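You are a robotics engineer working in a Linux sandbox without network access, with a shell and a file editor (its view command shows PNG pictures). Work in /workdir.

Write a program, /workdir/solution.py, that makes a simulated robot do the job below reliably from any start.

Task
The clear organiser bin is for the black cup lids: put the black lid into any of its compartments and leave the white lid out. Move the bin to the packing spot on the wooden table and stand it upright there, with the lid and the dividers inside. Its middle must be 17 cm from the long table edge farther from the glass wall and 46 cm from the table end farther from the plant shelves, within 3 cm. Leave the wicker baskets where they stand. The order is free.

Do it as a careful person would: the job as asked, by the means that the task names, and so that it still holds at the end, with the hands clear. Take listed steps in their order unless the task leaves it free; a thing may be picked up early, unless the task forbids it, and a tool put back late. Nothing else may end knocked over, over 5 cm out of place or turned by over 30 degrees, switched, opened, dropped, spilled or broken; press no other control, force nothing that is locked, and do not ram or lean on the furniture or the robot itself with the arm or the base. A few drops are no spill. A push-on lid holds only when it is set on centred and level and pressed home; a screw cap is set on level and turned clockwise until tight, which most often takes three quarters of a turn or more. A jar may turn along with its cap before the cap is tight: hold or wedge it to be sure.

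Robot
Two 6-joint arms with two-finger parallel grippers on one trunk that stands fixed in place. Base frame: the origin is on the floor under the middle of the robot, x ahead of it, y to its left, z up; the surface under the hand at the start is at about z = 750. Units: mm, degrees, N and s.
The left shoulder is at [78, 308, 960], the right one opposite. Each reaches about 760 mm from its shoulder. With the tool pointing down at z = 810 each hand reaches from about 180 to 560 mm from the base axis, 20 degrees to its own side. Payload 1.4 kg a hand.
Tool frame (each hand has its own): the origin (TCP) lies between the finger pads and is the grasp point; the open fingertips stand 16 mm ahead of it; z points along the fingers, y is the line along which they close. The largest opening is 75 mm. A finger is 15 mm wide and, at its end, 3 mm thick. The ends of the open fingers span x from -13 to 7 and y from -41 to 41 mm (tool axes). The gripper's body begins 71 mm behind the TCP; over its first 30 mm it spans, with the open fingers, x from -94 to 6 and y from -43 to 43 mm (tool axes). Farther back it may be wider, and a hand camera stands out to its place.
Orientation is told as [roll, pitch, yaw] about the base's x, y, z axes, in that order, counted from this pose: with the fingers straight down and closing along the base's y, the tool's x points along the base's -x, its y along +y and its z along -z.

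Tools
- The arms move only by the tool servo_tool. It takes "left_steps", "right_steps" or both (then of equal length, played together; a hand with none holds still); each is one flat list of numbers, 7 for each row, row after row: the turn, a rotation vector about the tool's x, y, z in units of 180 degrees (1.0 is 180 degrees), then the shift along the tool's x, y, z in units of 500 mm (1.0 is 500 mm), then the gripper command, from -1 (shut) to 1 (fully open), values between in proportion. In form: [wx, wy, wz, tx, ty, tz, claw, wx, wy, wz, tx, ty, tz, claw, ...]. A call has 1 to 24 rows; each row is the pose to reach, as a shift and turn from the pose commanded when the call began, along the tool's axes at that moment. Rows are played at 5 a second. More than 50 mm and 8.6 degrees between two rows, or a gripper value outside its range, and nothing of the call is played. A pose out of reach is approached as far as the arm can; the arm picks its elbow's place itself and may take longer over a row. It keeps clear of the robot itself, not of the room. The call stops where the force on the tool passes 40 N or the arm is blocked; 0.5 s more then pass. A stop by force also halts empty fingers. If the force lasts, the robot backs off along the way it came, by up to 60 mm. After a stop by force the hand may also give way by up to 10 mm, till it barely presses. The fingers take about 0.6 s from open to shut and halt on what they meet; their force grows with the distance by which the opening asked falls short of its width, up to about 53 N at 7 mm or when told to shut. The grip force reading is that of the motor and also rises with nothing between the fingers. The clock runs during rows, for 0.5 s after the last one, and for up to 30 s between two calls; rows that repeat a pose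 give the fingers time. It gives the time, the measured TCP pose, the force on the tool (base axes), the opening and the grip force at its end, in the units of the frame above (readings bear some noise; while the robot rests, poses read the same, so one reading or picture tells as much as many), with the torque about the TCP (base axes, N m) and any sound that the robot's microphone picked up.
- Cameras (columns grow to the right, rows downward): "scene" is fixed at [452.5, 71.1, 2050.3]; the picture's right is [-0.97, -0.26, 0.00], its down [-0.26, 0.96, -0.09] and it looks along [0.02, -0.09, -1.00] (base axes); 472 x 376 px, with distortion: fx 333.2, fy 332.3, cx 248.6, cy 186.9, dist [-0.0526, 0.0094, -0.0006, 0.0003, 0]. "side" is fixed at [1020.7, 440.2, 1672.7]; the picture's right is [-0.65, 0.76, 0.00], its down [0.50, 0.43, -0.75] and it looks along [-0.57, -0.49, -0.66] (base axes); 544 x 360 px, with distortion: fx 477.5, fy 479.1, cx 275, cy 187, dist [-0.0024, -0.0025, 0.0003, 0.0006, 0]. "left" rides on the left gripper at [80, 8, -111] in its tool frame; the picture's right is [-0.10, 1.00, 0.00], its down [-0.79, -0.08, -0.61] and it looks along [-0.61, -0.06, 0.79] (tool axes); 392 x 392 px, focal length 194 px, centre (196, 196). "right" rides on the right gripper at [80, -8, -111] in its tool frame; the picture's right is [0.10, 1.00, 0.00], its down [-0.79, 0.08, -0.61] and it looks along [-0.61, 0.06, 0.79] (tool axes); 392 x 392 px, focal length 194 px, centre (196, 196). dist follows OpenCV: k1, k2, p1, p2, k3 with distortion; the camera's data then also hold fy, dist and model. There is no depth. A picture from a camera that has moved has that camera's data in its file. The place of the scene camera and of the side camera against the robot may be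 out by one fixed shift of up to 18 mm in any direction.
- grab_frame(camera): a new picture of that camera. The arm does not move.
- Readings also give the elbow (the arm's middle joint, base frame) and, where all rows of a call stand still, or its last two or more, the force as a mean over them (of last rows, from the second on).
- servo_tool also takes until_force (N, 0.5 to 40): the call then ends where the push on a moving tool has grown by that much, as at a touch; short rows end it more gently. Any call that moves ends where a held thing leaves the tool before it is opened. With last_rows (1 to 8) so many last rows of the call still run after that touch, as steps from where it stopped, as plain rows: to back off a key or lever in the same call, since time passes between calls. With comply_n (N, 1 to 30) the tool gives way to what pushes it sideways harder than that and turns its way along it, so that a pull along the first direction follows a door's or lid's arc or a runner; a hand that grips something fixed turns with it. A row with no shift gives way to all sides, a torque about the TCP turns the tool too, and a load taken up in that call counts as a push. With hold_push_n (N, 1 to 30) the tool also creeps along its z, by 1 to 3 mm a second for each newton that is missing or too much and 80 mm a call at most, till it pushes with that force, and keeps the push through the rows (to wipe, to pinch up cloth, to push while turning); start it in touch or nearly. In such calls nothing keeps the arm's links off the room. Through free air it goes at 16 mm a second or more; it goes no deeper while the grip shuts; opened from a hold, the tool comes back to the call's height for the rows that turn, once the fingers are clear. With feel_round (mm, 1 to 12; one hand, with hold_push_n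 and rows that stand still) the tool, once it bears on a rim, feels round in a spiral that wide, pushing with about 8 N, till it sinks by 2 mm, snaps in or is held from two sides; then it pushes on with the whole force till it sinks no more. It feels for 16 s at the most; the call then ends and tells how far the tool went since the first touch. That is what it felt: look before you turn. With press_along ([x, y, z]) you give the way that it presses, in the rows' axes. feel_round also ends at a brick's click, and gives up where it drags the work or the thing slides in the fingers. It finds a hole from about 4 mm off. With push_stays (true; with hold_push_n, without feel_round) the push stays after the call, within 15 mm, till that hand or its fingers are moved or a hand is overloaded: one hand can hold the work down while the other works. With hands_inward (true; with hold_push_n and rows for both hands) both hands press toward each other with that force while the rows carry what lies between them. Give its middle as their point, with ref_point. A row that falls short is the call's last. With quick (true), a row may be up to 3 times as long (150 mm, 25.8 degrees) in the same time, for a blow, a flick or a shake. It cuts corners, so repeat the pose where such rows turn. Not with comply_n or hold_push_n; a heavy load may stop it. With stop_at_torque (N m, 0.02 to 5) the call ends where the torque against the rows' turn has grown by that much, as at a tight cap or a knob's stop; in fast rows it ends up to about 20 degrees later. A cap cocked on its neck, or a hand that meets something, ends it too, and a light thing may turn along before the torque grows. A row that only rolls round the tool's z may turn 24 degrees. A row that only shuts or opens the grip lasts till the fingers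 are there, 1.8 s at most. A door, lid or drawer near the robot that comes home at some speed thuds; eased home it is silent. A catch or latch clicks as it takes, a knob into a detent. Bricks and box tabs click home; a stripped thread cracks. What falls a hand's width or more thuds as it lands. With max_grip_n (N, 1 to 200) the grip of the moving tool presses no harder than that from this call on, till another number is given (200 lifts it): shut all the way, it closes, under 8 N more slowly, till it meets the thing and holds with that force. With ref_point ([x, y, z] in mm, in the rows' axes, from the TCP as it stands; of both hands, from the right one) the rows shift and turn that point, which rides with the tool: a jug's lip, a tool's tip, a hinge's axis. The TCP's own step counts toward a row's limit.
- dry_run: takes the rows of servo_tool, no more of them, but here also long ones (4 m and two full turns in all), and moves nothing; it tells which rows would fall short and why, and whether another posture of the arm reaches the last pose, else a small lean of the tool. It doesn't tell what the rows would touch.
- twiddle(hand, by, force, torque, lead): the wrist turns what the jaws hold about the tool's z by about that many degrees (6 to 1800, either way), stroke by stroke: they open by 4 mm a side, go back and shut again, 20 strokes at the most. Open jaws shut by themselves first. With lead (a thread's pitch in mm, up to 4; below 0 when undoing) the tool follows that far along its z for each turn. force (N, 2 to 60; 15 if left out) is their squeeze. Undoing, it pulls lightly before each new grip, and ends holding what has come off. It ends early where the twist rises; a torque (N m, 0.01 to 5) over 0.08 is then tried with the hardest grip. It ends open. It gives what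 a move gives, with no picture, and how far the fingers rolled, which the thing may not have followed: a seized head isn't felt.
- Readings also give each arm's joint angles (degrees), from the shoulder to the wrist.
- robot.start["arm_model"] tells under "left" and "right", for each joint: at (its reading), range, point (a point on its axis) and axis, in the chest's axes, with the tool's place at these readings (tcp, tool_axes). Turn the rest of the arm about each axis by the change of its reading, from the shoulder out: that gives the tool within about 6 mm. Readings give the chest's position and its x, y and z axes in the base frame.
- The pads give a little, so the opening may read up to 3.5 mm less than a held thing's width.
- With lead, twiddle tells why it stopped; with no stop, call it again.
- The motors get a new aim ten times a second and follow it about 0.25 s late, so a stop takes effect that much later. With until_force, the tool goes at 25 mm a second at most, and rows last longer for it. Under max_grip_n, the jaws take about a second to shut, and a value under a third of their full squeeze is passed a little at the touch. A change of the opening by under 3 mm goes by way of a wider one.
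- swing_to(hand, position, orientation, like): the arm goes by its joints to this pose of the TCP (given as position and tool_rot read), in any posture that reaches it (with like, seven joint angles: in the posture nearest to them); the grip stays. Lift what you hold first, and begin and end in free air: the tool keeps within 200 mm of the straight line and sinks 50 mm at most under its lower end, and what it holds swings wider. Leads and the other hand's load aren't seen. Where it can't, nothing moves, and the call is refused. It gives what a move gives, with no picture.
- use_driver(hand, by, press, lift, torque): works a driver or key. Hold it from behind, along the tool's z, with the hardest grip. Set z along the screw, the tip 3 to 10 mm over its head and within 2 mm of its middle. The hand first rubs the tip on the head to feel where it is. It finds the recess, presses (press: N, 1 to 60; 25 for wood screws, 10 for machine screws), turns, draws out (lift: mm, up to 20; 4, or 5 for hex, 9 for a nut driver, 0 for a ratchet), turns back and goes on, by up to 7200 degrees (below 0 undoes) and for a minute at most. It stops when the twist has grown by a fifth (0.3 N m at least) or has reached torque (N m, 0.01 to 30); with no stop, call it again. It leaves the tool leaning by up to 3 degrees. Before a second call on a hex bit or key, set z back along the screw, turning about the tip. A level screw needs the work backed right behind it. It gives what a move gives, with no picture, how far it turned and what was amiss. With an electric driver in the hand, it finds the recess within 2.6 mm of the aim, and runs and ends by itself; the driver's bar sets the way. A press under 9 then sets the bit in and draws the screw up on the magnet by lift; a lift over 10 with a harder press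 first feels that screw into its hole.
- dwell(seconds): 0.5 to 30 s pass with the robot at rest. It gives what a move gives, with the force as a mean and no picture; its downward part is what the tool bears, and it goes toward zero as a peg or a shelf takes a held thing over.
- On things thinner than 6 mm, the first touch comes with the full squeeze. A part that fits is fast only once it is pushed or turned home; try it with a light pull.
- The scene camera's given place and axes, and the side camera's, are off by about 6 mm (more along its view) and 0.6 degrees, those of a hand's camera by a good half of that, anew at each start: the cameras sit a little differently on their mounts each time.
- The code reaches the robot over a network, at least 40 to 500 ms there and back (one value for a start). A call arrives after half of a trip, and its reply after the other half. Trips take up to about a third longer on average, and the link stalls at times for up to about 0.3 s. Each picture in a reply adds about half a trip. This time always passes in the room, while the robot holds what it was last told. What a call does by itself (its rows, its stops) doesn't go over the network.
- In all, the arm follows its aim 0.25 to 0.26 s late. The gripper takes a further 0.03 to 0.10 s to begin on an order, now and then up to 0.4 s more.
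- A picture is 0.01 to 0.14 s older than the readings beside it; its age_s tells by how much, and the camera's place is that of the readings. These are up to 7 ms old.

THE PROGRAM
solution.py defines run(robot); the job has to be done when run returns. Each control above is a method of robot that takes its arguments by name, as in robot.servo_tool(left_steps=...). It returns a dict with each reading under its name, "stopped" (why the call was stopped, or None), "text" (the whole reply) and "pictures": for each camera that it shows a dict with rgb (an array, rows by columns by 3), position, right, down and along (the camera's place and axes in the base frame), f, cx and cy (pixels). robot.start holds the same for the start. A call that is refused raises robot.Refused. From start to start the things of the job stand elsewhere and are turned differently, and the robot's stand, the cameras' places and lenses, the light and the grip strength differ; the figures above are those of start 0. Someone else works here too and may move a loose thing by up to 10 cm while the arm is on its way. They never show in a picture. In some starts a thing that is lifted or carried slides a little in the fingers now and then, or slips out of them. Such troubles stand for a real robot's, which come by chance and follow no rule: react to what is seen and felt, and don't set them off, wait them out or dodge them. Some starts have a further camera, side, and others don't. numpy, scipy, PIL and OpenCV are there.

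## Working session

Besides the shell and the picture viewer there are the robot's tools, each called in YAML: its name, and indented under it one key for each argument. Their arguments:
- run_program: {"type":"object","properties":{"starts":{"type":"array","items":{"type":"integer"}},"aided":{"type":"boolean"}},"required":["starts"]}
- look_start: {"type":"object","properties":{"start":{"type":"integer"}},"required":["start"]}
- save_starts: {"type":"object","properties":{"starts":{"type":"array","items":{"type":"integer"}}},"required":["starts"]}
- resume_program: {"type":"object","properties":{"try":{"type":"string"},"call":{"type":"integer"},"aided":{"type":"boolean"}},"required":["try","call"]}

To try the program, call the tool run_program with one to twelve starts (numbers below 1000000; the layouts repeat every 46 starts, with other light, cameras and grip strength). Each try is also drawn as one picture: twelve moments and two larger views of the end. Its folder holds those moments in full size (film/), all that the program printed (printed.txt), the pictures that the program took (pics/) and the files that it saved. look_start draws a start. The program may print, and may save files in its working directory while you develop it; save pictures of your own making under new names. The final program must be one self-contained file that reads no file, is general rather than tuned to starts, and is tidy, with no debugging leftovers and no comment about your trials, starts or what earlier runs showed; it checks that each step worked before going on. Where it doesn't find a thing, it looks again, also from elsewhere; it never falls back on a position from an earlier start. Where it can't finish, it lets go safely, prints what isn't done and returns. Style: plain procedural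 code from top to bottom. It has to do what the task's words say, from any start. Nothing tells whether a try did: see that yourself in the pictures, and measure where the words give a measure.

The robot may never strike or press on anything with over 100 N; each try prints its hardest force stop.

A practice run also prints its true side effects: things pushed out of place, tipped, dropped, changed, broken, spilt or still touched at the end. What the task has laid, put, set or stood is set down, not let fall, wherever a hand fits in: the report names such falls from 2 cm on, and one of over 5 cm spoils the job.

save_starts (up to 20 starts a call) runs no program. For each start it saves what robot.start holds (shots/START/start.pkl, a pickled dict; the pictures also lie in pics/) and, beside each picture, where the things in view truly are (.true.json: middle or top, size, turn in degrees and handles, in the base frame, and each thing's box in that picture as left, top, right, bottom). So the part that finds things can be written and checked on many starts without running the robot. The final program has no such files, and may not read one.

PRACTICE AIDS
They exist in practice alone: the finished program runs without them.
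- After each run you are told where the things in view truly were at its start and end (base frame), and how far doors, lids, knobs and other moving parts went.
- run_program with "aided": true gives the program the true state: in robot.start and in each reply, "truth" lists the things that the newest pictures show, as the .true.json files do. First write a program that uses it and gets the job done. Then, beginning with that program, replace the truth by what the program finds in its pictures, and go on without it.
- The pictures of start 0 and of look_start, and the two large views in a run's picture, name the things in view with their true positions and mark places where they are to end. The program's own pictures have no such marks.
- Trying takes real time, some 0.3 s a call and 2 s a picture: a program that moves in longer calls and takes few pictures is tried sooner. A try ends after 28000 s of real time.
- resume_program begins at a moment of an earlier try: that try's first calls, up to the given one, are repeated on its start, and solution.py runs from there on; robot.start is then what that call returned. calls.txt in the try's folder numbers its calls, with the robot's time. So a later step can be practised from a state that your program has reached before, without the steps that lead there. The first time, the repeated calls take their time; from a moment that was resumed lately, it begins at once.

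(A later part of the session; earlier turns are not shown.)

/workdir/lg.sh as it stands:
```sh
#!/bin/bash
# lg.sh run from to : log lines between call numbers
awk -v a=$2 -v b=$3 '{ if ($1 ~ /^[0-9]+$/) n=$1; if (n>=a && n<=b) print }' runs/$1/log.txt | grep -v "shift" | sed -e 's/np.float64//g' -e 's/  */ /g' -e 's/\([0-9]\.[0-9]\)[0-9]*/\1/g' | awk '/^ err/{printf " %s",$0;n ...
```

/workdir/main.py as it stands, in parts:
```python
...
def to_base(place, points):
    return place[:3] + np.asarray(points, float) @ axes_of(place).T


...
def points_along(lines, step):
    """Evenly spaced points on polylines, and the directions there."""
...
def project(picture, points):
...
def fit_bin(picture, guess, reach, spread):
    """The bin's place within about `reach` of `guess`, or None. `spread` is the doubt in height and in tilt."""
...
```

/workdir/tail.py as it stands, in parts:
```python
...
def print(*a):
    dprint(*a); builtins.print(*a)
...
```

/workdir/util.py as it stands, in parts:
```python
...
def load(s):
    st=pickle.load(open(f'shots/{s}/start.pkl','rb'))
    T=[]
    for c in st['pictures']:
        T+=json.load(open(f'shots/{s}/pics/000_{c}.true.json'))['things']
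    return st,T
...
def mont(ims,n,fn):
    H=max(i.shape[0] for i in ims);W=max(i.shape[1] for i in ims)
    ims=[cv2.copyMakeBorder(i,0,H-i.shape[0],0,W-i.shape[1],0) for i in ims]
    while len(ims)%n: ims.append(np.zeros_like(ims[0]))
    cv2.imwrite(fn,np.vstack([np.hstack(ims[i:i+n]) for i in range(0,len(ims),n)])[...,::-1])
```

```bash
cd /workdir && ./lg.sh 032_start55 0 40; ./lg.sh 032_start55 80 100
```

```text
 TRUE black [212.0, 594.0, 863.0] yaw -45.0 tilt 0 [853.0, 872.0]
 TRUE clear organiser bin [587.0, 8.0, 838.0] yaw -45.0 tilt 0 [750.0, 926.0]
 TRUE large basket lid [212.0, 707.0, 849.0] yaw -45.0 tilt 0 [845.0, 853.0]
 2 2s move left 5 p [396.4, 301.5, 998.3] F [5.6, -0.7, 0.8] open 75.2 0.0 q [ 0 25 70 86 90 0]   err [ 0. 0.1 -1.7] [0. 0.3 0.1]
 4 4s move right 5 p [396.8, -303.1, 1002.5] F [-5.5, 1.6, -4.0] open 75.2 0.1 q [ 0 25 68 86 90 0]   err [-0.5 -0.5 2.5] [ 0. -0. -0.2]
 5 find_near_edge ((47.6), (215.6))
 6 10s swing left 22 p [-102.7, 552.4, 1019.2] F [1.5, -1.1, -3.5] open 75.2 0.0 q [-123 3 92 71 90 0]   err [-1.1 -0.3 -0.8] [-0.4 -0.1 0.1]
 7 swing_to left [-0.6 0. -0.7]
 8 12s swing right 6 p [327.9, -440.2, 1018.7] F [2.9, -1.3, 1.9] open 75.2 0.1 q [-28 3 92 70 90 0]   err [ 1.4 -2.2 -1.3] [-0.1 0.4 0. ]
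 9 swing_to right [ 1.1 -1.5 -1. ]
 TRUE large lidded basket [212.0, 707.0, 797.0] yaw -45.0 tilt 0 [750.0, 845.0]
 10 fit_bin [600.3 12.9 753.5 0. 0. 44.6]
 10 find_near_edge ((47.5), (215.0))
 10 find_right_end -646.1
 10 survey [ 622.1 -277. 750. 0. 0. 47.6]
 11 fit_bin [600.1 12.9 750.4 0. 0. 44.6]
 11 clear_of_robot [397.1 158.8 750. 0. 0. 47.6]
 11 clear_of_robot [397.1 158.8 750. 0. 0. 47.6]
 13 26s swing right 23 p [512.2, -73.8, 983.2] F [2.5, 1.0, 1.9] open 59.8 0.0 q [ 30 39 54 73 86 -103]   err [-1. -1. 2.8] [ 0.1 -0.2 -0.5]
 14 fit_bin [589.8 14.4 758.2 0.8 -0.4 47.2]
 15 29s move right 3 p [506.6, -76.5, 889.6] F [-6.8, -5.2, 0.6] open 59.8 0.0 q [ 31 46 61 67 88 -106]   err [0.6 0.3 3.2] [ 0.3 -0.1 -0. ]
 16 fit_bin [588.8 14.5 757.4 1. -0.4 47.2]
 16 clear_of_robot [397.1 158.8 750. 0. 0. 35.6]
 17 31s move right 5 p [508.4, -74.3, 824.6] F [3.9, 2.0, 6.3] open 59.5 0.0 q [ 31 49 71 53 88 -106]   err [2.9 1.7 9.3] [ 0.8 -0.6 0. ]
 18 33s set_fingers right 4 p [504.9, -76.3, 819.9] F [3.3, 1.7, 3.4] open 3.1 53.9 q [ 31 49 72 54 88 -106] 
 19 fit_bin [601.7 14.1 749.6 -0. 0. 44.5]
 21 38s slide_bin right 18 p [290.9, 76.0, 822.6] F [-0.5, -7.2, 0.4] open 3.1 54.3 q [ 64 44 81 51 92 -63] 
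 TRUE clear organiser bin [393.0, 143.0, 838.0] yaw -55.0 tilt 0 [750.0, 926.0]
 22 fit_bin [408.8 150.5 747. 0. 0. 33.9]
 24 40s slide_bin right 1 p [280.0, 85.3, 822.8] F [-0.6, -8.0, 1.6] open 3.1 54.0 q [ 66 45 79 52 92 -61] 
 TRUE clear organiser bin [382.0, 151.0, 838.0] yaw -56.0 tilt 0 [750.0, 926.0]
 25 fit_bin [398.1 159.3 747.6 0. 0. 33.6]
 26 41s let_go_of_bin right 1 p [280.5, 84.8, 823.1] F [0.6, 0.4, 1.0] open 3.1 54.2 q [ 66 45 79 52 92 -61] 
 27 43s set_fingers right 4 p [280.0, 84.4, 823.1] F [-0.9, -3.0, 0.8] open 39.6 0.0 q [ 66 45 79 52 92 -61] 
 28 45s move right 4 p [275.5, 80.2, 878.5] F [0.0, -1.0, -3.5] open 39.7 0.0 q [ 66 40 73 63 92 -60]   err [-0.2 -0.9 -4.4] [-0.6 0.3 0.1]
 30 47s move right 5 p [275.0, 80.3, 997.8] F [1.5, 3.5, -2.3] open 39.7 0.0 q [ 67 30 64 73 93 -60]   err [-0.5 0.1 -2.2] [-0.2 0.2 0.2]
 31 52s swing right 22 p [328.4, -439.4, 1020.1] F [0.8, -0.7, -0.5] open 74.9 0.0 q [-27 3 91 71 90 0]   err [ 1.9 -1.4 0.1] [-0.2 0.3 0.2]
 32 swing_to right [ 1.5 -1.5 -0.3]
 33 fit_bin [398.1 159.4 747.7 0. 0. 33.6]
 33 find_lid [231.3 600.1 853. 0. 0. 47.6]
 35 62s swing left 23 p [176.9, 542.1, 992.7] F [0.4, 1.0, 2.0] open 75.2 0.0 q [-58 -30 131 49 85 -99]   err [-0.5 1.1 1.1] [-0.1 -0.1 0.6]
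 36 find_lid [214.6 593.6 840. 0. 0. 47.6]
 36 fit_lid [212.3 593.8 845.2 -0.6 1. 47.6]
 36 find_cover_edge ((28.0), (48.5))
 38 66s swing left 5 p [225.9, 612.9, 916.1] F [-0.8, -0.2, 2.4] open 0.2 40.8 q [-57 -8 137 17 85 -98]   err [-0.1 1.1 4.2] [ 0.3 -0.3 -0.2]
 40 dwell [226.1, 613.0, 915.0] [327.4, -439.3, 1019.5]


 80 choose_compartment (128, 0)
 81 121s move left 5 p [252.2, 222.3, 964.6] F [-0.8, 2.6, -1.4] open 14.8 31.8 q [ 60 -6 130 64 143 10]   err [1.6 1.9 1.7] [ 0.7 -0.5 -0.1]
 TRUE black [266.0, 213.0, 952.0] yaw -87.0 tilt 41 [902.0, 1003.0]
 82 fit_bin [382.9 161. 750.3 -0.4 1. 35.7]
 83 123s move left 5 p [247.7, 221.7, 870.5] F [-0.1, 0.0, 2.5] open 14.8 31.6 q [ 61 7 142 40 143 12]   err [0.8 1.4 0.2] [ 0.1 -0.4 0. ]
 84 124s move left 3 p [257.5, 229.2, 847.7] F [0.2, -4.2, -1.5] open 14.8 31.9 q [ 53 4 145 30 133 -2]   err [ 0.1 1.2 -0.7] [ 0.4 -0.4 0. ]
 85 126s move left 5 p [256.3, 228.6, 827.5] F [0.9, 0.2, 2.4] open 14.8 30.5 q [ 53 8 147 24 132 -2]   err [-0.8 0.7 -0.9] [ 0. 0.1 -0.1]
 86 128s set_fingers left 4 p [256.0, 229.6, 826.6] F [-0.4, 1.0, 1.0] open 29.9 0.0 q [ 53 9 147 24 132 -2] 
 87 131s lay_lid_down left 14 p [231.4, 208.2, 832.0] F [-0.9, 1.5, -1.0] open 29.9 0.1 q [ 53 3 144 32 119 -1] 
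 88 133s move left 5 p [222.9, 204.5, 849.1] F [0.6, 0.6, -2.7] open 29.9 0.1 q [ 56 0 142 39 119 1]   err [ 0.3 1.5 -0. ] [ 0.3 -0.1 -0.1]
 89 134s move left 4 p [217.8, 199.5, 912.5] F [0.4, 0.8, -2.8] open 29.9 0.1 q [ 57 -7 132 57 119 4]   err [1.1 0.8 0.3] [ 0.4 -0.1 -0.1]
 91 136s move left 4 p [218.3, 199.7, 998.5] F [0.7, 0.6, -2.8] open 29.9 0.1 q [ 57 -11 115 78 119 3]   err [ 0.5 0.2 -1.5] [0.1 0.1 0. ]
 92 142s swing left 24 p [103.2, 561.5, 1010.1] F [0.0, -1.1, -0.7] open 63.9 0.0 q [-76 -1 99 72 98 1] 
 93 145s swing left 8 p [-100.6, 552.1, 1020.3] F [3.6, -3.5, -4.2] open 73.9 0.2 q [-122 2 92 70 90 0]   err [ 1. -0.6 0.3] [-0.2 0.2 0.1]
 94 swing_to left [ 0.5 -1. 0.3]
 TRUE black [258.0, 217.0, 763.0] yaw -96.0 tilt 0 [754.0, 773.0]
 95 fit_bin [398.1 159.3 747.6 0. 0. 33.6]
 95 find_lid [276.5 228.4 750. 0. 0. 47.6]
Done: the bin stands on its spot with the black lid in it.
```

```bash
cd /workdir && ./lg.sh 032_start48 0 90
```

```text
 TRUE black [570.0, 220.0, 863.0] yaw -90.0 tilt 0 [853.0, 872.0]
 TRUE clear organiser bin [620.0, -140.0, 838.0] yaw -90.0 tilt 0 [750.0, 926.0]
 TRUE large basket lid [650.0, 300.0, 849.0] yaw -90.0 tilt 0 [845.0, 853.0]
 TRUE large lidded basket [650.0, 300.0, 797.0] yaw -90.0 tilt 0 [750.0, 845.0]
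 2 2s move left 5 p [397.7, 299.6, 1000.4] F [-6.0, -0.6, -3.9] open 74.8 0.0 q [ 0 25 70 85 90 0]   err [-1.4 0. 0.4] [-0. -0.1 0. ]
 4 4s move right 5 p [395.8, -302.7, 999.1] F [-4.5, 0.2, -5.1] open 74.9 0.0 q [ 0 25 70 86 90 0]   err [-1. -0.1 -0.9] [0. 0.1 0. ]
 5 find_near_edge ((-0.0), (226.0))
 6 8s swing left 14 p [137.7, 590.5, 1019.3] F [2.0, 3.9, 1.9] open 74.8 0.0 q [-75 3 92 71 90 0]   err [-0.1 0.9 -0.7] [-0.3 0.4 -0.5]
 7 swing_to left [-0.2 0.9 -0.8]
 8 12s swing right 14 p [137.1, -589.6, 1019.9] F [2.2, -2.0, 0.8] open 74.9 0.0 q [-75 3 92 71 90 0]   err [-0.4 0.3 -0.1] [ 0.6 0.2 -0.1]
 9 swing_to right [-0. 0. -0.5]
 10 fit_bin [ 617.7 -143.1 756.6 0. -0. 0.1]
 10 find_near_edge ((-0.0), (225.0))
 10 find_right_end None
 12 20s swing right 13 p [311.4, -319.2, 1097.9] F [0.9, 0.1, -0.6] open 0.0 42.9 q [-4 -9 85 82 90 0]   err [ 2.1 0.1 -2.1] [0. 0.4 0.2]
 13 fit_bin [ 603.3 -140.1 730.1 -0.4 2. 0.9]
 13 find_right_end -659.7
 13 survey [ 224.2 -660. 750. 0. 0. -0.1]
 14 25s swing right 13 p [138.0, -589.5, 1021.4] F [0.3, 2.5, -0.6] open 74.9 0.1 q [-75 2 92 70 90 0]   err [0.5 0.4 1.4] [-0.1 -0.2 0.1]
 15 swing_to right [0.1 0.4 1.5]
 16 fit_bin [ 617.6 -143. 750.2 0. 0. 0. ]
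 16 clear_of_robot [ 394.8 -200.2 750. 0. 0. -0.1]
 16 clear_of_robot [ 394.8 -200.2 750. 0. 0. -0.1]
 18 36s swing right 23 p [494.9, -142.9, 981.7] F [-2.9, -1.4, -0.3] open 59.5 0.1 q [ 27 35 60 71 96 -64]   err [-0.7 0.4 1.5] [ 0.4 -0.3 -0. ]
 19 fit_bin [ 619.8 -148. 742.6 -1.5 1.3 0.8]
 20 39s move right 4 p [502.5, -146.2, 876.3] F [3.0, 2.0, 0.6] open 59.5 0.2 q [ 25 49 59 69 93 -66]   err [1.7 0. 0.9] [ 0.2 -0.5 0.1]
 21 fit_bin [ 620.2 -145.2 743.4 -1.4 1.3 0.8]
 21 clear_of_robot [ 394.8 -200.2 750. 0. 0. -0.1]
 22 41s move right 5 p [503.4, -142.2, 822.2] F [-6.3, -2.1, 6.7] open 59.2 0.0 q [ 26 51 68 57 93 -66]   err [ 3.8 3.2 16. ] [ 0.7 -1.4 0.2]
 23 43s set_fingers right 4 p [499.2, -143.7, 814.5] F [-4.3, -2.7, 3.5] open 2.7 55.1 q [ 26 51 69 56 93 -66] 
 24 fit_bin [ 618.7 -142.7 750.1 0. 0. -0. ]
 26 48s slide_bin right 16 p [279.7, -199.6, 815.3] F [6.1, 2.5, 0.3] open 2.7 55.2 q [ 36 8 137 31 94 -56] 
 TRUE clear organiser bin [401.0, -194.0, 838.0] yaw -89.0 tilt 0 [750.0, 926.0]
 27 fit_bin [ 398.7 -197.3 751.8 -0. 0. 0.6]
 28 49s let_go_of_bin right 1 p [279.9, -200.0, 815.3] F [0.6, 0.0, -1.3] open 2.7 54.9 q [ 36 8 137 31 94 -56] 
 29 51s set_fingers right 4 p [278.0, -199.9, 815.2] F [1.6, -0.3, -0.9] open 39.8 0.1 q [ 36 8 137 32 93 -56] 
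 30 53s move right 4 p [272.1, -199.9, 874.8] F [0.7, 0.2, -2.9] open 39.8 0.1 q [ 37 -1 130 48 93 -55]   err [-1.3 -1. -0.2] [-0.2 0.3 -0.1]
 32 55s move right 6 p [271.0, -201.4, 1000.1] F [-3.4, -1.6, -3.1] open 39.8 0.1 q [ 36 -6 106 77 93 -56]   err [-1.1 -1.5 0.1] [-0. 0.1 -0.1]
 33 61s swing right 24 p [136.0, -586.4, 1019.3] F [-0.2, 4.0, -2.4] open 73.8 0.1 q [-75 2 93 71 90 0]   err [-1.5 3.5 -0.7] [0.4 0.6 0.2]
 34 swing_to right [-1.5 3.5 -0.7]
 TRUE clear organiser bin [404.0, -194.0, 838.0] yaw -90.0 tilt 0 [750.0, 926.0]
 35 fit_bin [ 404.1 -197.7 750. -0. 0. -0.3]
 35 find_lid [569.4 219.5 853. 0. 0. -0.1]
 37 71s swing left 24 p [488.8, 219.2, 995.9] F [1.9, 0.0, 3.1] open 74.8 0.0 q [ 20 13 94 44 99 -72]   err [-0.6 -0.4 4.3] [-0.7 -0.4 0.3]
 38 find_lid [577.4 215.5 870. 0. 0. -0.1]
 38 fit_lid [580.9 212.6 867. -0.3 -1.2 -0.1]
 38 find_cover_edge ((28.0), (1.9))
 40 75s swing left 5 p [598.6, 214.2, 935.9] F [-5.9, 1.4, -0.4] open 0.1 42.5 q [ 17 35 79 31 100 -75]   err [-2.1 -1.5 1.4] [-0.2 0.1 -0.3]
 41 fit_lid [575.1 215.4 861.3 -0.4 -1.9 1.9]
 42 78s move left 6 p [620.4, 218.9, 904.0] F [-7.0, 1.3, 0.5] open 0.1 41.9 q [ 16 41 78 26 100 -76]   err [-0.7 -0.4 3.1] [ 0.1 -0.1 -0. ]
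 43 fit_lid [572.5 215.7 859.9 -0.4 -2. 1.9]
 44 80s move left 3 p [618.4, 218.3, 884.9] F [-0.5, 0.7, 1.2] open 0.1 42.1 q [ 16 41 81 21 100 -76]   err [-0.5 -1.1 1.3] [-0. -0.4 -0. ]
 45 fit_lid [570.7 214.2 858.9 -0.3 -2.2 1.9]
 46 82s move left 3 p [609.1, 217.0, 882.3] F [2.6, 0.9, -0.4] open 0.1 42.2 q [ 16 39 85 19 100 -76]   err [ 3. -0.5 -0. ] [-0. -0.5 -0.2]
 TRUE black [565.0, 221.0, 863.0] yaw -90.0 tilt 0 [853.0, 872.0]
 47 fit_lid [565. 213. 860.2 -0.2 -2.2 1.9]
 48 83s move left 2 p [601.0, 216.5, 882.6] F [5.3, -2.2, 0.4] open 0.1 42.8 q [ 16 38 87 19 101 -75]   err [ 0.3 0.2 -1.1] [ 0. -0.1 0.1]
 TRUE black [557.0, 220.0, 863.0] yaw -90.0 tilt 0 [853.0, 872.0]
 49 fit_lid [556.7 212. 859.9 0. -2.3 1.9]
 50 85s move left 1 p [600.3, 215.8, 882.5] F [0.0, -0.7, -0.5] open 0.1 42.5 q [ 17 38 87 19 101 -75]   err [ 0.3 0.3 -1.3] [ 0.3 -0. 0.1]
 51 86s move left 4 p [594.4, 216.8, 923.1] F [0.1, 1.6, -2.7] open 0.1 42.8 q [ 17 34 83 27 101 -75]   err [-0.9 1.4 -5.5] [0.3 0.8 0.2]
 53 89s swing left 5 p [474.9, 209.6, 992.7] F [5.9, -1.7, 2.6] open 75.0 0.0 q [ 23 10 98 42 102 -69]   err [ 3.6 0.3 -2.5] [-0.1 0.4 -0.3]
 TRUE black [555.0, 220.0, 863.0] yaw -90.0 tilt 0 [853.0, 872.0]
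 54 find_lid [561.4 211.5 870. 0. 0. -0.1]
 54 fit_lid [565. 211. 866.7 -0.5 -1.2 -0.1]
 54 find_cover_edge ((13.0), (1.9))
 55 choose_grip namespace(azimuth=0, pitch=20, inset=(21.0))
 56 93s swing left 8 p [498.0, 208.2, 961.5] F [2.7, -0.5, 0.4] open 75.0 0.0 q [ 26 10 138 -37 116 -79]   err [2.1 0.1 1.4] [-0.2 0.2 -0. ]
 57 fit_lid [553.4 212.8 871.1 -1.7 -2.7 1.9]
 58 95s move left 3 p [483.4, 211.0, 908.5] F [-0.5, 0.4, 3.2] open 75.0 0.1 q [ 27 20 146 -57 117 -79]   err [0. 0.4 0.8] [-0.1 -0.2 -0.1]
 59 fit_lid [548.8 213.9 872.8 -2.3 -3.3 1.9]
 60 97s move left 4 p [510.1, 212.6, 903.9] F [-3.9, 1.3, 4.1] open 75.0 0.1 q [ 25 25 140 -58 115 -79]   err [ 0.2 -0.3 2.7] [-0.3 -0.3 0.3]
 61 fit_lid [548.7 216.9 871.5 -1.9 -3.6 1.9]
 62 99s move left 4 p [523.0, 216.7, 896.9] F [-3.6, 0.7, 1.9] open 75.0 0.0 q [ 23 28 138 -58 113 -80]   err [-0.9 0.7 0.5] [-0.2 0.1 -0.1]
 63 102s pinch_lid left 10 p [522.8, 216.5, 905.3] F [-0.4, 0.1, -1.5] open 28.3 0.0 q [ 23 26 138 -56 114 -80] 
 64 104s set_fingers left 4 p [525.0, 215.9, 908.8] F [-0.4, -0.9, -1.4] open 17.9 26.0 q [ 23 26 137 -56 114 -81] 
 66 108s deepen_grip left 10 p [563.1, 218.0, 942.6] F [-7.3, 2.5, 0.5] open 17.5 26.7 q [ 17 28 88 32 99 -73] 
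 67 109s set_fingers left 4 p [563.4, 218.8, 942.8] F [-3.6, 1.6, -1.3] open 23.6 0.0 q [ 17 28 88 32 99 -73] 
 68 111s move left 3 p [569.0, 219.5, 934.6] F [-8.1, 1.4, -1.0] open 23.6 0.0 q [ 16 29 87 31 99 -73]   err [-0.4 0.8 1. ] [ 0. -0. 0.2]
 69 113s set_fingers left 4 p [571.3, 219.1, 935.9] F [-1.5, -0.9, 0.6] open 15.9 26.1 q [ 16 29 87 30 99 -73] 
 70 115s deepen_grip left 10 p [538.6, 216.5, 911.8] F [0.8, 0.3, 3.5] open 15.9 26.0 q [ 22 28 135 -57 113 -81] 
 71 117s move left 4 p [538.4, 217.2, 938.0] F [0.7, 0.6, -0.6] open 15.9 25.8 q [ 22 22 134 -50 112 -81]   err [-0.2 0.7 -3.8] [ 0.1 0.4 -0. ]
 73 119s move left 4 p [538.2, 218.8, 1017.1] F [-2.6, 1.0, -3.3] open 13.9 26.0 q [ 22 9 127 -29 112 -81]   err [-0.2 1.6 -2.9] [0.2 0.5 0.2]
 74 choose_compartment (128, -20)
 75 122s swing left 10 p [332.3, -64.1, 1016.8] F [1.5, -1.2, 0.4] open 13.4 27.1 q [ 70 14 100 24 128 -55]   err [-0.6 0.8 -0.6] [-0.2 0.4 -0.3]
 TRUE black [354.0, -58.0, 971.0] yaw -107.0 tilt 63 [923.0, 1020.0]
 76 fit_bin [ 398.1 -232.5 760.4 -4.6 0.4 0.6]
 77 choose_compartment (128, -20)
 78 125s move left 3 p [328.9, -84.8, 970.7] F [0.6, 0.1, 3.1] open 13.4 27.1 q [ 71 19 105 12 128 -52]   err [-0.2 -0.2 1.4] [-0.3 -0. -0.1]
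 TRUE black [353.0, -80.0, 926.0] yaw -106.0 tilt 61 [880.0, 972.0]
 79 fit_bin None
Setback: the bin is not where it was
 81 127s move left 3 p [330.3, -85.5, 1017.7] F [1.1, -1.8, -1.1] open 13.4 27.0 q [ 71 17 97 23 128 -52]   err [ 1.4 -0.7 -2.3] [0.3 0.1 0.1]
 82 130s swing left 12 p [589.6, 214.6, 1034.6] F [-6.9, 1.8, -1.4] open 13.4 26.7 q [ 19 20 92 15 107 -77]   err [-3.2 1. 1.6] [0.1 0.2 0.4]
 TRUE black [607.0, 216.0, 989.0] yaw -84.0 tilt 62 [943.0, 1035.0]
 83 fit_bin [ 403.9 -197.9 750.3 -0. 0. -0.4]
 84 choose_compartment (128, -20)
 85 136s swing left 11 p [336.6, -68.9, 1015.5] F [1.8, -5.8, -1.3] open 13.4 27.2 q [ 70 15 99 24 127 -56]   err [ 0.7 -2.8 -4.5] [ 0.3 0.4 -0.3]
 TRUE black [359.0, -63.0, 969.0] yaw -108.0 tilt 63 [921.0, 1018.0]
 86 fit_bin [ 399.4 -231.5 759.7 -4.7 -0.4 0.9]
 87 choose_compartment (128, -20)
 88 140s move left 4 p [326.2, -83.9, 968.6] F [1.4, -2.5, 1.4] open 13.4 26.4 q [ 72 19 106 11 129 -52]   err [-0.4 0. 1. ] [-0.1 0.1 -0.1]
 TRUE black [351.0, -78.0, 923.0] yaw -106.0 tilt 60 [878.0, 968.0]
 89 fit_bin None
Setback: the bin is not where it was
```

```bash
cd /workdir && for r in runs/03[12]_*; do echo -n "$r: "; ./lg.sh $(basename $r) 0 30 | grep -B1 "set_fingers right" | head -1 | sed -e 's/.*F \[/F [/'; done; for r in runs/03[12]_* runs/029_*; do echo -n "$r: "; grep -E "find_near_edge" $r/log.txt | tail -1 | sed 's/np.float64//g'; done
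```

```text
runs/031_start1: F [3.2, 1.7, 4.1] open 59.3 0.1 q [ 37 64 42 68 89 -101]   err [2.3 2.3 9.7] [ 0.6 -0.4 0.2]
runs/031_start10: F [5.0, 2.5, 7.2] open 60.0 0.2 q [ 32 51 65 56 93 -53]   err [ 2.5 4.8 14. ] [ 0.8 -1.1 0.1]
runs/031_start14: F [-1.1, -0.3, 1.9] open 60.1 0.0 q [ 10 39 89 48 92 -79]   err [1.2 0.9 6. ] [ 0.3 -0.5 0. ]
runs/031_start15: F [-2.1, 0.8, 9.8] open 59.7 0.0 q [ -5 24 114 39 90 -94]   err [ 1.7 -0.5 10.9] [ 0.1 -0.8 -0.2]
runs/031_start29: F [1.8, 0.9, 1.9] open 60.0 0.1 q [ 34 48 73 54 90 -103]   err [-0.4 0.8 2.8] [ 0.2 -0.3 0.1]
runs/031_start32: F [2.5, 1.8, 5.3] open 60.1 0.0 q [ 45 58 54 63 88 -90]   err [ 3. 2.7 14.1] [ 0.8 -0.8 0.2]
runs/031_start5: F [-1.9, -0.1, 9.8] open 59.4 0.0 q [ 30 25 112 39 91 -62]   err [ 3.5 2.7 11. ] [ 0.5 -0.9 0.2]
runs/031_start6: F [1.7, 2.0, 7.5] open 59.9 0.1 q [ 44 43 81 50 89 -92]   err [ 2.5 1.4 13.9] [ 0.7 -0.7 -0. ]
runs/032_start48: F [-6.3, -2.1, 6.7] open 59.2 0.0 q [ 26 51 68 57 93 -66]   err [ 3.8 3.2 16. ] [ 0.7 -1.4 0.2]
runs/032_start49: F [0.1, 0.5, 7.0] open 59.5 0.1 q [ 26 30 104 44 92 -61]   err [3.3 3. 8.8] [ 0.5 -0.7 0.3]
runs/032_start51: F [-1.2, 1.0, 9.9] open 60.0 0.1 q [ 30 24 112 39 91 -61]   err [ 4.5 3.3 15.6] [ 0.5 -1.3 0.2]
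runs/032_start53: F [0.1, 1.2, 8.8] open 59.5 0.1 q [ 28 36 94 47 89 -61]   err [ 3. 2.6 11.2] [ 0.4 -0.9 0.1]
runs/032_start55: F [3.9, 2.0, 6.3] open 59.5 0.0 q [ 31 49 71 53 88 -106]   err [2.9 1.7 9.3] [ 0.8 -0.6 0. ]
runs/032_start57: F [2.0, -0.9, 5.0] open 59.9 0.1 q [ -3 47 75 54 89 -96]   err [3.2 0.2 9.4] [-0.1 -0.9 0. ]
runs/032_start59: F [-0.1, 0.3, 8.0] open 60.0 0.1 q [ 36 38 89 47 95 -55]   err [ 5.7 2.9 13.1] [ 0.5 -1.3 0.1]
runs/032_start62: F [-3.7, 1.3, 4.0] open 59.7 0.0 q [-20 41 86 50 88 71]   err [ 2.3 -1.8 8.3] [-0.2 -0.8 -0.1]
runs/032_start63: F [-5.0, 1.1, 14.8] open 59.6 0.0 q [ 15 8 133 32 90 -76]   err [ 3.3 1.3 12.8] [ 0.3 -0.7 0.3]
runs/032_start64: F [-0.8, -0.1, 6.2] open 60.0 0.1 q [-17 33 100 42 88 74]   err [ 3.1 -1.6 7.6] [-0.3 -0.8 0.1]
runs/032_start65: F [-2.1, 0.8, 11.0] open 60.2 0.0 q [ 0 25 111 36 89 -91]   err [ 3.2 0.4 14.9] [ 0.4 -1.1 0.1]
runs/031_start1:     10 find_near_edge ((45.153487713627854), (216.08074390544164))
runs/031_start10:     10 find_near_edge ((-0.4567067923296957), (252.43501666664758))
runs/031_start14:     10 find_near_edge ((-0.7953780624498394), (223.40387293402432))
runs/031_start15:     10 find_near_edge ((-0.499693867315935), (289.638579286506))
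runs/031_start29:     10 find_near_edge ((44.992664537576), (201.71696759206577))
runs/031_start32:     10 find_near_edge ((45.34385857561092), (171.91032798959304))
runs/031_start5:     10 find_near_edge ((-0.14595668342767176), (274.4040887649934))
runs/031_start6:     10 find_near_edge ((45.129349949417644), (217.03537146300954))
runs/032_start48:     10 find_near_edge ((-0.07622925696766608), (225.09475694084767))
runs/032_start49:     10 find_near_edge ((-0.2549343355423479), (268.856211914642))
runs/032_start51:     10 find_near_edge ((0.23180001049554277), (266.95452461405114))
runs/032_start53:     10 find_near_edge ((-0.1316578744718323), (173.917803340058))
runs/032_start55:     10 find_near_edge ((47.589699464751), (215.06696515987696))
runs/032_start57:     10 find_near_edge ((-0.006630405844858744), (250.31734761513843))
runs/032_start59:     10 find_near_edge ((-0.12624241745640918), (289.01276463547674))
runs/032_start62:     10 find_near_edge ((0.3977362896893424), (211.3098507058713))
runs/032_start63:     10 find_near_edge ((0.47677413205279906), (283.1322166801991))
runs/032_start64:     10 find_near_edge ((0.37913731839628406), (295.5659671273658))
runs/032_start65:     10 find_near_edge ((-0.10152159485319807), (235.8103286109852))
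runs/029_start12:     10 find_near_edge ((0.14847149303999524), (157.51602746214903))
runs/029_start13:     10 find_near_edge ((-0.2851286256412676), (291.3677006907161))
runs/029_start14:     10 find_near_edge ((-0.7961726799366478), (223.40380871922207))
runs/029_start3:     10 find_near_edge ((-0.0937506685406354), (259.7771557414346))
runs/029_start4:     10 find_near_edge ((0.17167754037333116), (240.09683208415623))
runs/029_start5:     10 find_near_edge ((-0.1476221264778078), (274.40169841817794))
runs/029_start8:     10 find_near_edge ((-0.4529446503326489), (261.65280624269894))
runs/029_start9:     10 find_near_edge ((46.0869995942435), (211.46676169055308))
```

```bash
cd /workdir && cat showg.py && python showg.py 2 2 '032_start55/g010_scene' '032_start55/g005_scene'
```

```text
import sys,glob
from util import *
sc=float(sys.argv[1]); n=int(sys.argv[2]); ims=[]
for pat in sys.argv[3:]:
    for f in sorted(glob.glob('runs/'+pat+'.pkl')):
        im=pickle.load(open(f,'rb'))['pic']['rgb']; im=np.uint8(255*(im/255.)**0.8)
        im=cv2.resize(im,None,fx=sc,fy=sc,interpolation=cv2.INTER_CUBIC)
        cv2.putText(im,f[5:-4],(5,18),0,0.5,(255,255,0),1); ims.append(im)
mont(ims,n,'v/a.png'); print(len(ims))
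2
```

View /workdir/v/a.png

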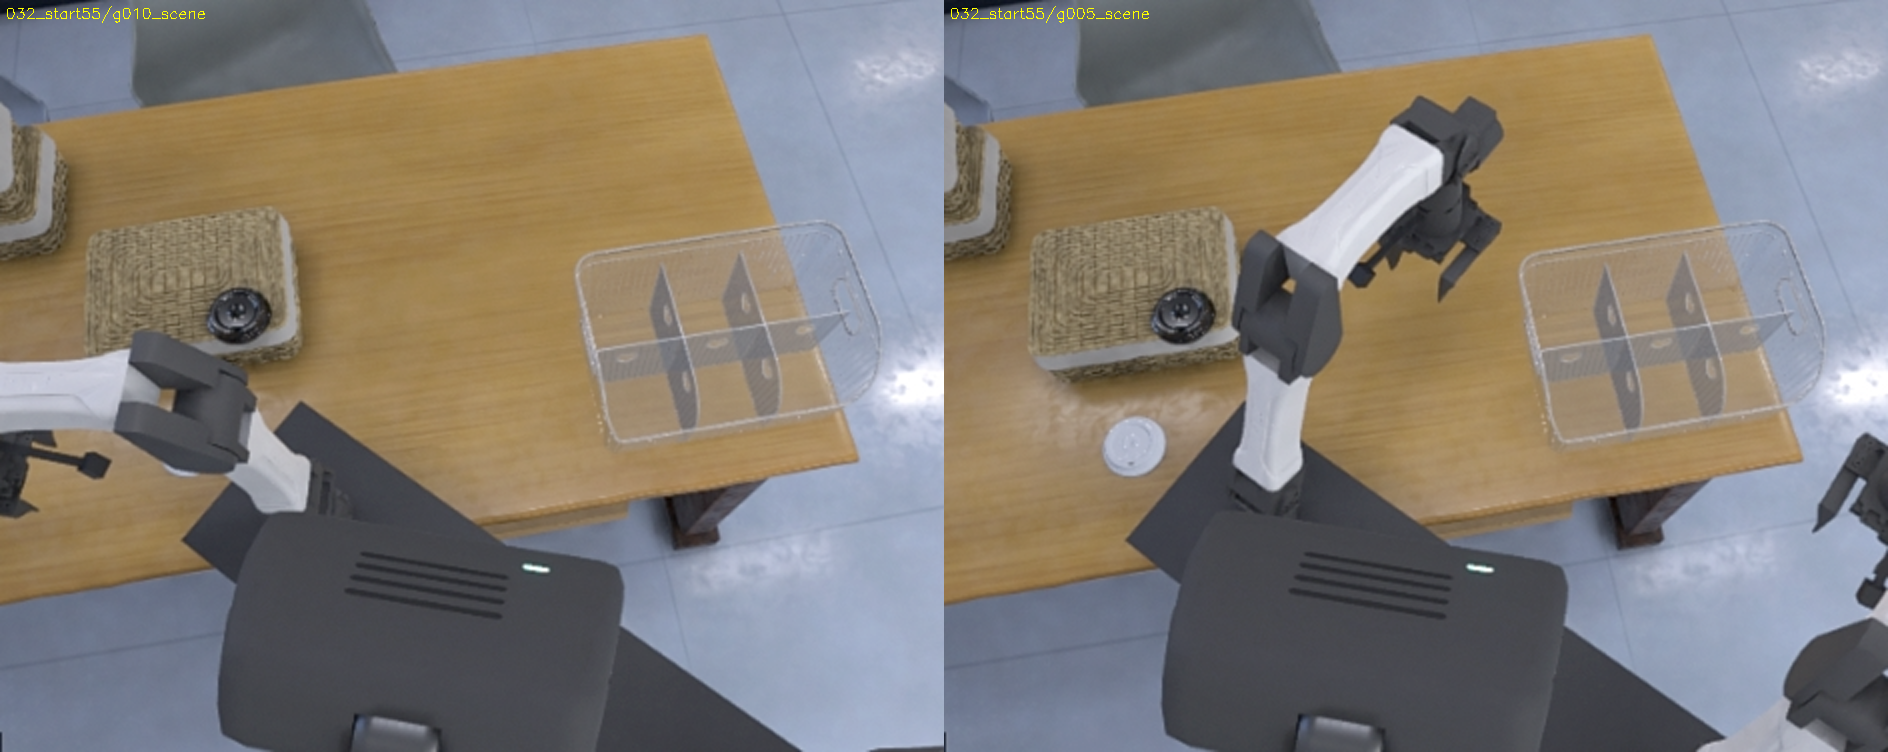

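```bash
cd /workdir && ls runs/032_start59/g*left* | tail -16; ./lg.sh 032_start59 100 170 | grep -E "fit_bin|Setback|dwell" ; ./lg.sh 032_start48 90 170 | grep -E "fit_bin|Setback|dwell"; python showg.py 1.5 3 '032_start59/g094_left' '032_start59/g097_left' '032_start48/g076_left' '032_start48/g079_left' '032_start55/g079_left' '032_start55/g082_left'
```

```text
runs/032_start59/g052_left.pkl
runs/032_start59/g057_left.pkl
runs/032_start59/g060_left.pkl
runs/032_start59/g068_left.pkl
runs/032_start59/g070_left.pkl
runs/032_start59/g094_left.pkl
runs/032_start59/g097_left.pkl
runs/032_start59/g106_left.pkl
runs/032_start59/g113_left.pkl
runs/032_start59/g116_left.pkl
runs/032_start59/g125_left.pkl
runs/032_start59/g128_left.pkl
runs/032_start59/g137_left.pkl
runs/032_start59/g140_left.pkl
runs/032_start59/g149_left.pkl
runs/032_start59/g152_left.pkl
 101 fit_bin [ 458.3 -133. 750.5 0. 0.1 1. ]
 106 fit_bin None
Setback: the bin is not where it was
 108 fit_bin [ 458.2 -133. 750.4 0. 0.1 1. ]
 113 fit_bin [ 452.5 -115.1 737.3 0.3 0.3 -0.5]
 116 fit_bin None
Setback: the bin is not where it was
 120 fit_bin [ 458.3 -133. 750.5 0. 0.1 1. ]
 125 fit_bin [ 453.1 -115.3 737. 0.5 0.3 -0.4]
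 128 fit_bin None
Setback: the bin is not where it was
 132 fit_bin [ 458.3 -133.1 750.4 0. 0.1 1. ]
 137 fit_bin [ 452.6 -115. 736.9 0.5 0.4 -0.5]
 140 fit_bin None
Setback: the bin is not where it was
 144 fit_bin [ 458.3 -133. 750.4 0. 0.1 1. ]
 149 fit_bin [ 450.9 -109.1 727.9 4.7 1.5 -0.8]
 152 fit_bin [ 452.2 -113.9 726.7 5.1 2. -0.3]
 165 fit_bin [ 458.3 -133. 750.5 0. 0.1 1. ]
 93 fit_bin [ 403.8 -197.9 750.4 -0. 0. -0.4]
 96 fit_bin [ 398.9 -231.4 759.9 -4.6 -0.2 0.9]
 99 fit_bin None
Setback: the bin is not where it was
 103 fit_bin [ 403.9 -197.9 750.3 -0. 0. -0.4]
 106 fit_bin [ 399. -231.4 759.6 -4.6 -0.4 0.9]
 109 fit_bin None
Setback: the bin is not where it was
 113 fit_bin [ 403.8 -197.9 750.2 -0. 0. -0.4]
 116 fit_bin [ 398.5 -231.2 759.3 -4.5 -0.1 0.9]
 119 fit_bin None
Setback: the bin is not where it was
 123 fit_bin [ 403.7 -197.8 750.3 -0. 0. -0.4]
 126 fit_bin [ 398.5 -231.5 759.9 -4.5 -0.2 0.9]
 129 fit_bin None
Setback: the bin is not where it was
 133 fit_bin [ 403.8 -197.8 750.3 -0. 0. -0.4]
 136 fit_bin [ 398.1 -232.5 760. -4.7 -0.2 0.8]
 139 fit_bin [ 399.1 -232.7 774.8 -6.8 -3.9 0.8]
 152 fit_bin [ 400.8 -197.6 751.3 -0. 0. 0.4]
5
```

View /workdir/v/a.png

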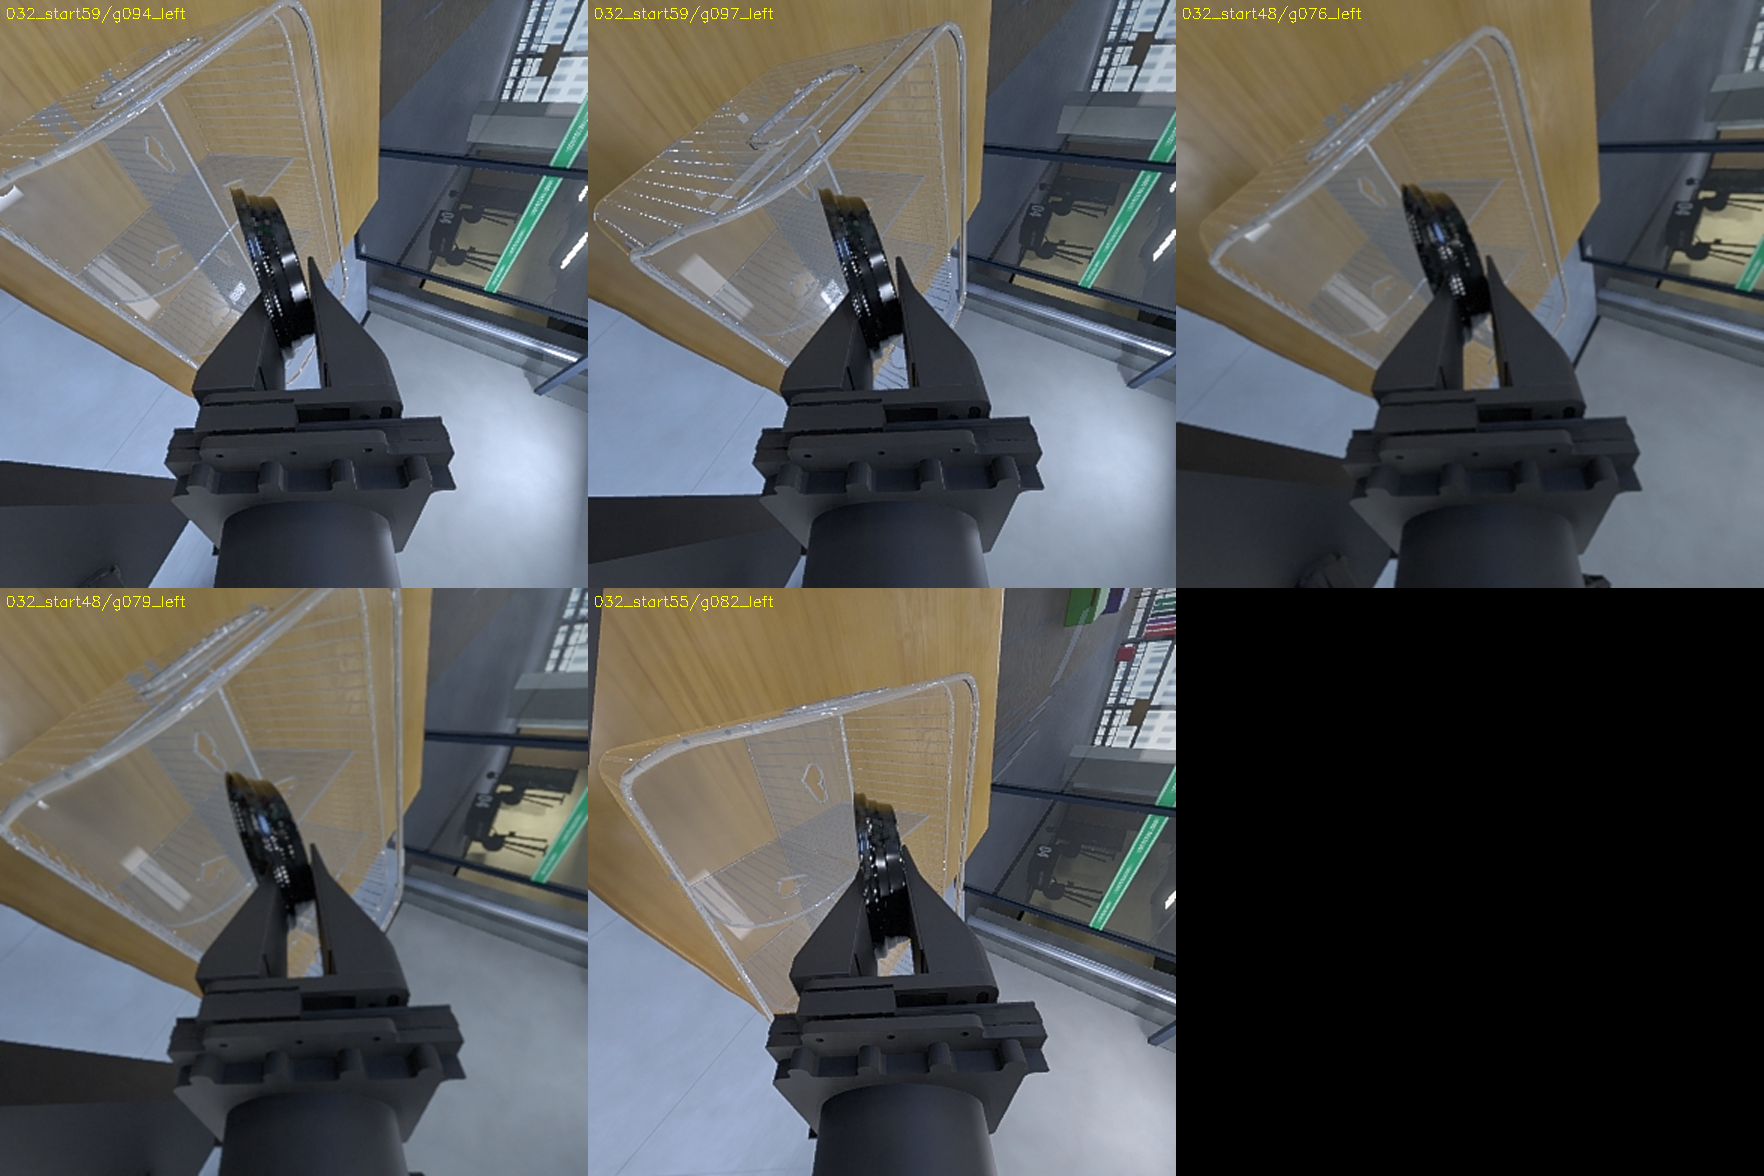

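```bash
cd /workdir && cat util.py; cat > t70.py <<'E'
import sys,glob,re
from util import *
import main as M
def parts():
    return M.points_along(M.BIN_EDGES + [np.array(l)*[1,-1,1] for l in M.BIN_EDGES],10)
last={}
fo=M.fit_outline
def spy(*a,**k):
    r=fo(*a,**k); last['r']=r; return r
M.fit_outline=spy
ims=[]
for arg in sys.argv[1:]:
    run,n,reach,*g=arg.split(',')
    d=pickle.load(open(f'runs/{run}/g{int(n):03d}_left.pkl','rb')); pic=d['pic']
    r=M.fit_bin(pic,np.array(g,float),int(reach),(12,3)); place,m,iv=last['r']
    P,D=parts(); lw=np.abs(D[:,1])>0.7
    print(arg,np.round(place,1),r is not None,[(m[p].sum(),iv[p].sum()) for p in (lw,~lw)], d['truth']['clear organiser bin']['centre'])
    s=2.3; im=cv2.resize(np.uint8(255*(pic['rgb']/255.)**0.8),None,fx=s,fy=s,interpolation=cv2.INTER_CUBIC)
    for p,a,b in zip(M.project(pic,M.to_base(place,P)),m,iv):
        if np.isfinite(p).all(): cv2.circle(im,tuple(int(v) for v in (p+0.5)*s),2,(0,255,0) if a else (255,0,0) if b else (0,0,255),-1)
    ims.append(im)
mont(ims,2,'v/a.png')
E
python t70.py 032_start59,94,40,458.3,-133,750.5,0,0,1 032_start59,97,0,452.4,-115.2,737.2,0.4,0.5,-0.5 032_start48,76,40,404.1,-197.7,750,0,0,-0.3 032_start48,79,0,398.1,-232.5,760.4,-4.6,0.4,0.6
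```

```text
import json,pickle,os,cv2,numpy as np
def load(s):
    st=pickle.load(open(f'shots/{s}/start.pkl','rb'))
    T=[]
    for c in st['pictures']:
        T+=json.load(open(f'shots/{s}/pics/000_{c}.true.json'))['things']
    return st,T
def get(T,name,black=True):
    for t in T:
        if t['name']==name:
            if name=='cup lid' and (t['centre'][2]>800)!=black: continue
            return t
def project(p,P):
    d=np.asarray(P,float)-p['position']
    z=d@p['along']; z=np.where(z>1,z,np.nan)
    x=d@p['right']/z; y=d@p['down']/z
    if 'dist' in p:
        k1,k2,p1,p2,k3=p['dist']; r2=x*x+y*y
        g=1+k1*r2+k2*r2**2+k3*r2**3
        x,y=x*g+2*p1*x*y+p2*(r2+2*x*x), y*g+p1*(r2+2*y*y)+2*p2*x*y
    return np.stack([p['cx']+p['f']*x,p['cy']+p.get('fy',p['f'])*y],-1)
def tframe(T):
    b=get(T,'cup lid'); a=np.radians(b['yaw']+90)
    ex=np.array([np.cos(a),np.sin(a),0]); ey=np.array([-np.sin(a),np.cos(a),0])
    o=np.array([*b['centre'][:2],0])-340*ex-880*ey
    return o,ex,ey
def ortho(p,o,ex,ey,z,xr,yr,res):
    xs=np.arange(xr[1],xr[0],-res); ys=np.arange(yr[1],yr[0],-res)
    P=o+xs[:,None,None]*ex+ys[None,:,None]*ey+np.array([0,0,z])
    uv=np.nan_to_num(project(p,P),nan=-9).astype(np.float32)
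    return cv2.remap(p['rgb'],uv[...,0],uv[...,1],cv2.INTER_CUBIC)
def mont(ims,n,fn):
    H=max(i.shape[0] for i in ims);W=max(i.shape[1] for i in ims)
    ims=[cv2.copyMakeBorder(i,0,H-i.shape[0],0,W-i.shape[1],0) for i in ims]
    while len(ims)%n: ims.append(np.zeros_like(ims[0]))
    cv2.imwrite(fn,np.vstack([np.hstack(ims[i:i+n]) for i in range(0,len(ims),n)])[...,::-1])
032_start59,94,40,458.3,-133,750.5,0,0,1 [ 4.522e+02 -1.150e+02  7.373e+02  5.000e-01  4.000e-01 -6.000e-01] True [(np.int64(45), np.int64(81)), (np.int64(31), np.int64(48))] [446.0, -142.0, 838.0]
032_start59,97,0,452.4,-115.2,737.2,0.4,0.5,-0.5 [ 4.512e+02 -1.029e+02  7.259e+02  5.000e+00  1.900e+00 -6.000e-01] False [(np.int64(61), np.int64(72)), (np.int64(17), np.int64(51))] [446.0, -142.0, 838.0]
032_start48,76,40,404.1,-197.7,750,0,0,-0.3 [ 3.982e+02 -2.326e+02  7.602e+02 -4.600e+00  3.000e-01  6.000e-01] True [(np.int64(54), np.int64(72)), (np.int64(30), np.int64(57))] [404.0, -194.0, 838.0]
032_start48,79,0,398.1,-232.5,760.4,-4.6,0.4,0.6 [ 3.967e+02 -2.431e+02  7.706e+02 -8.800e+00 -2.200e+00  4.000e-01] False [(np.int64(27), np.int64(68)), (np.int64(25), np.int64(51))] [404.0, -194.0, 838.0]
```

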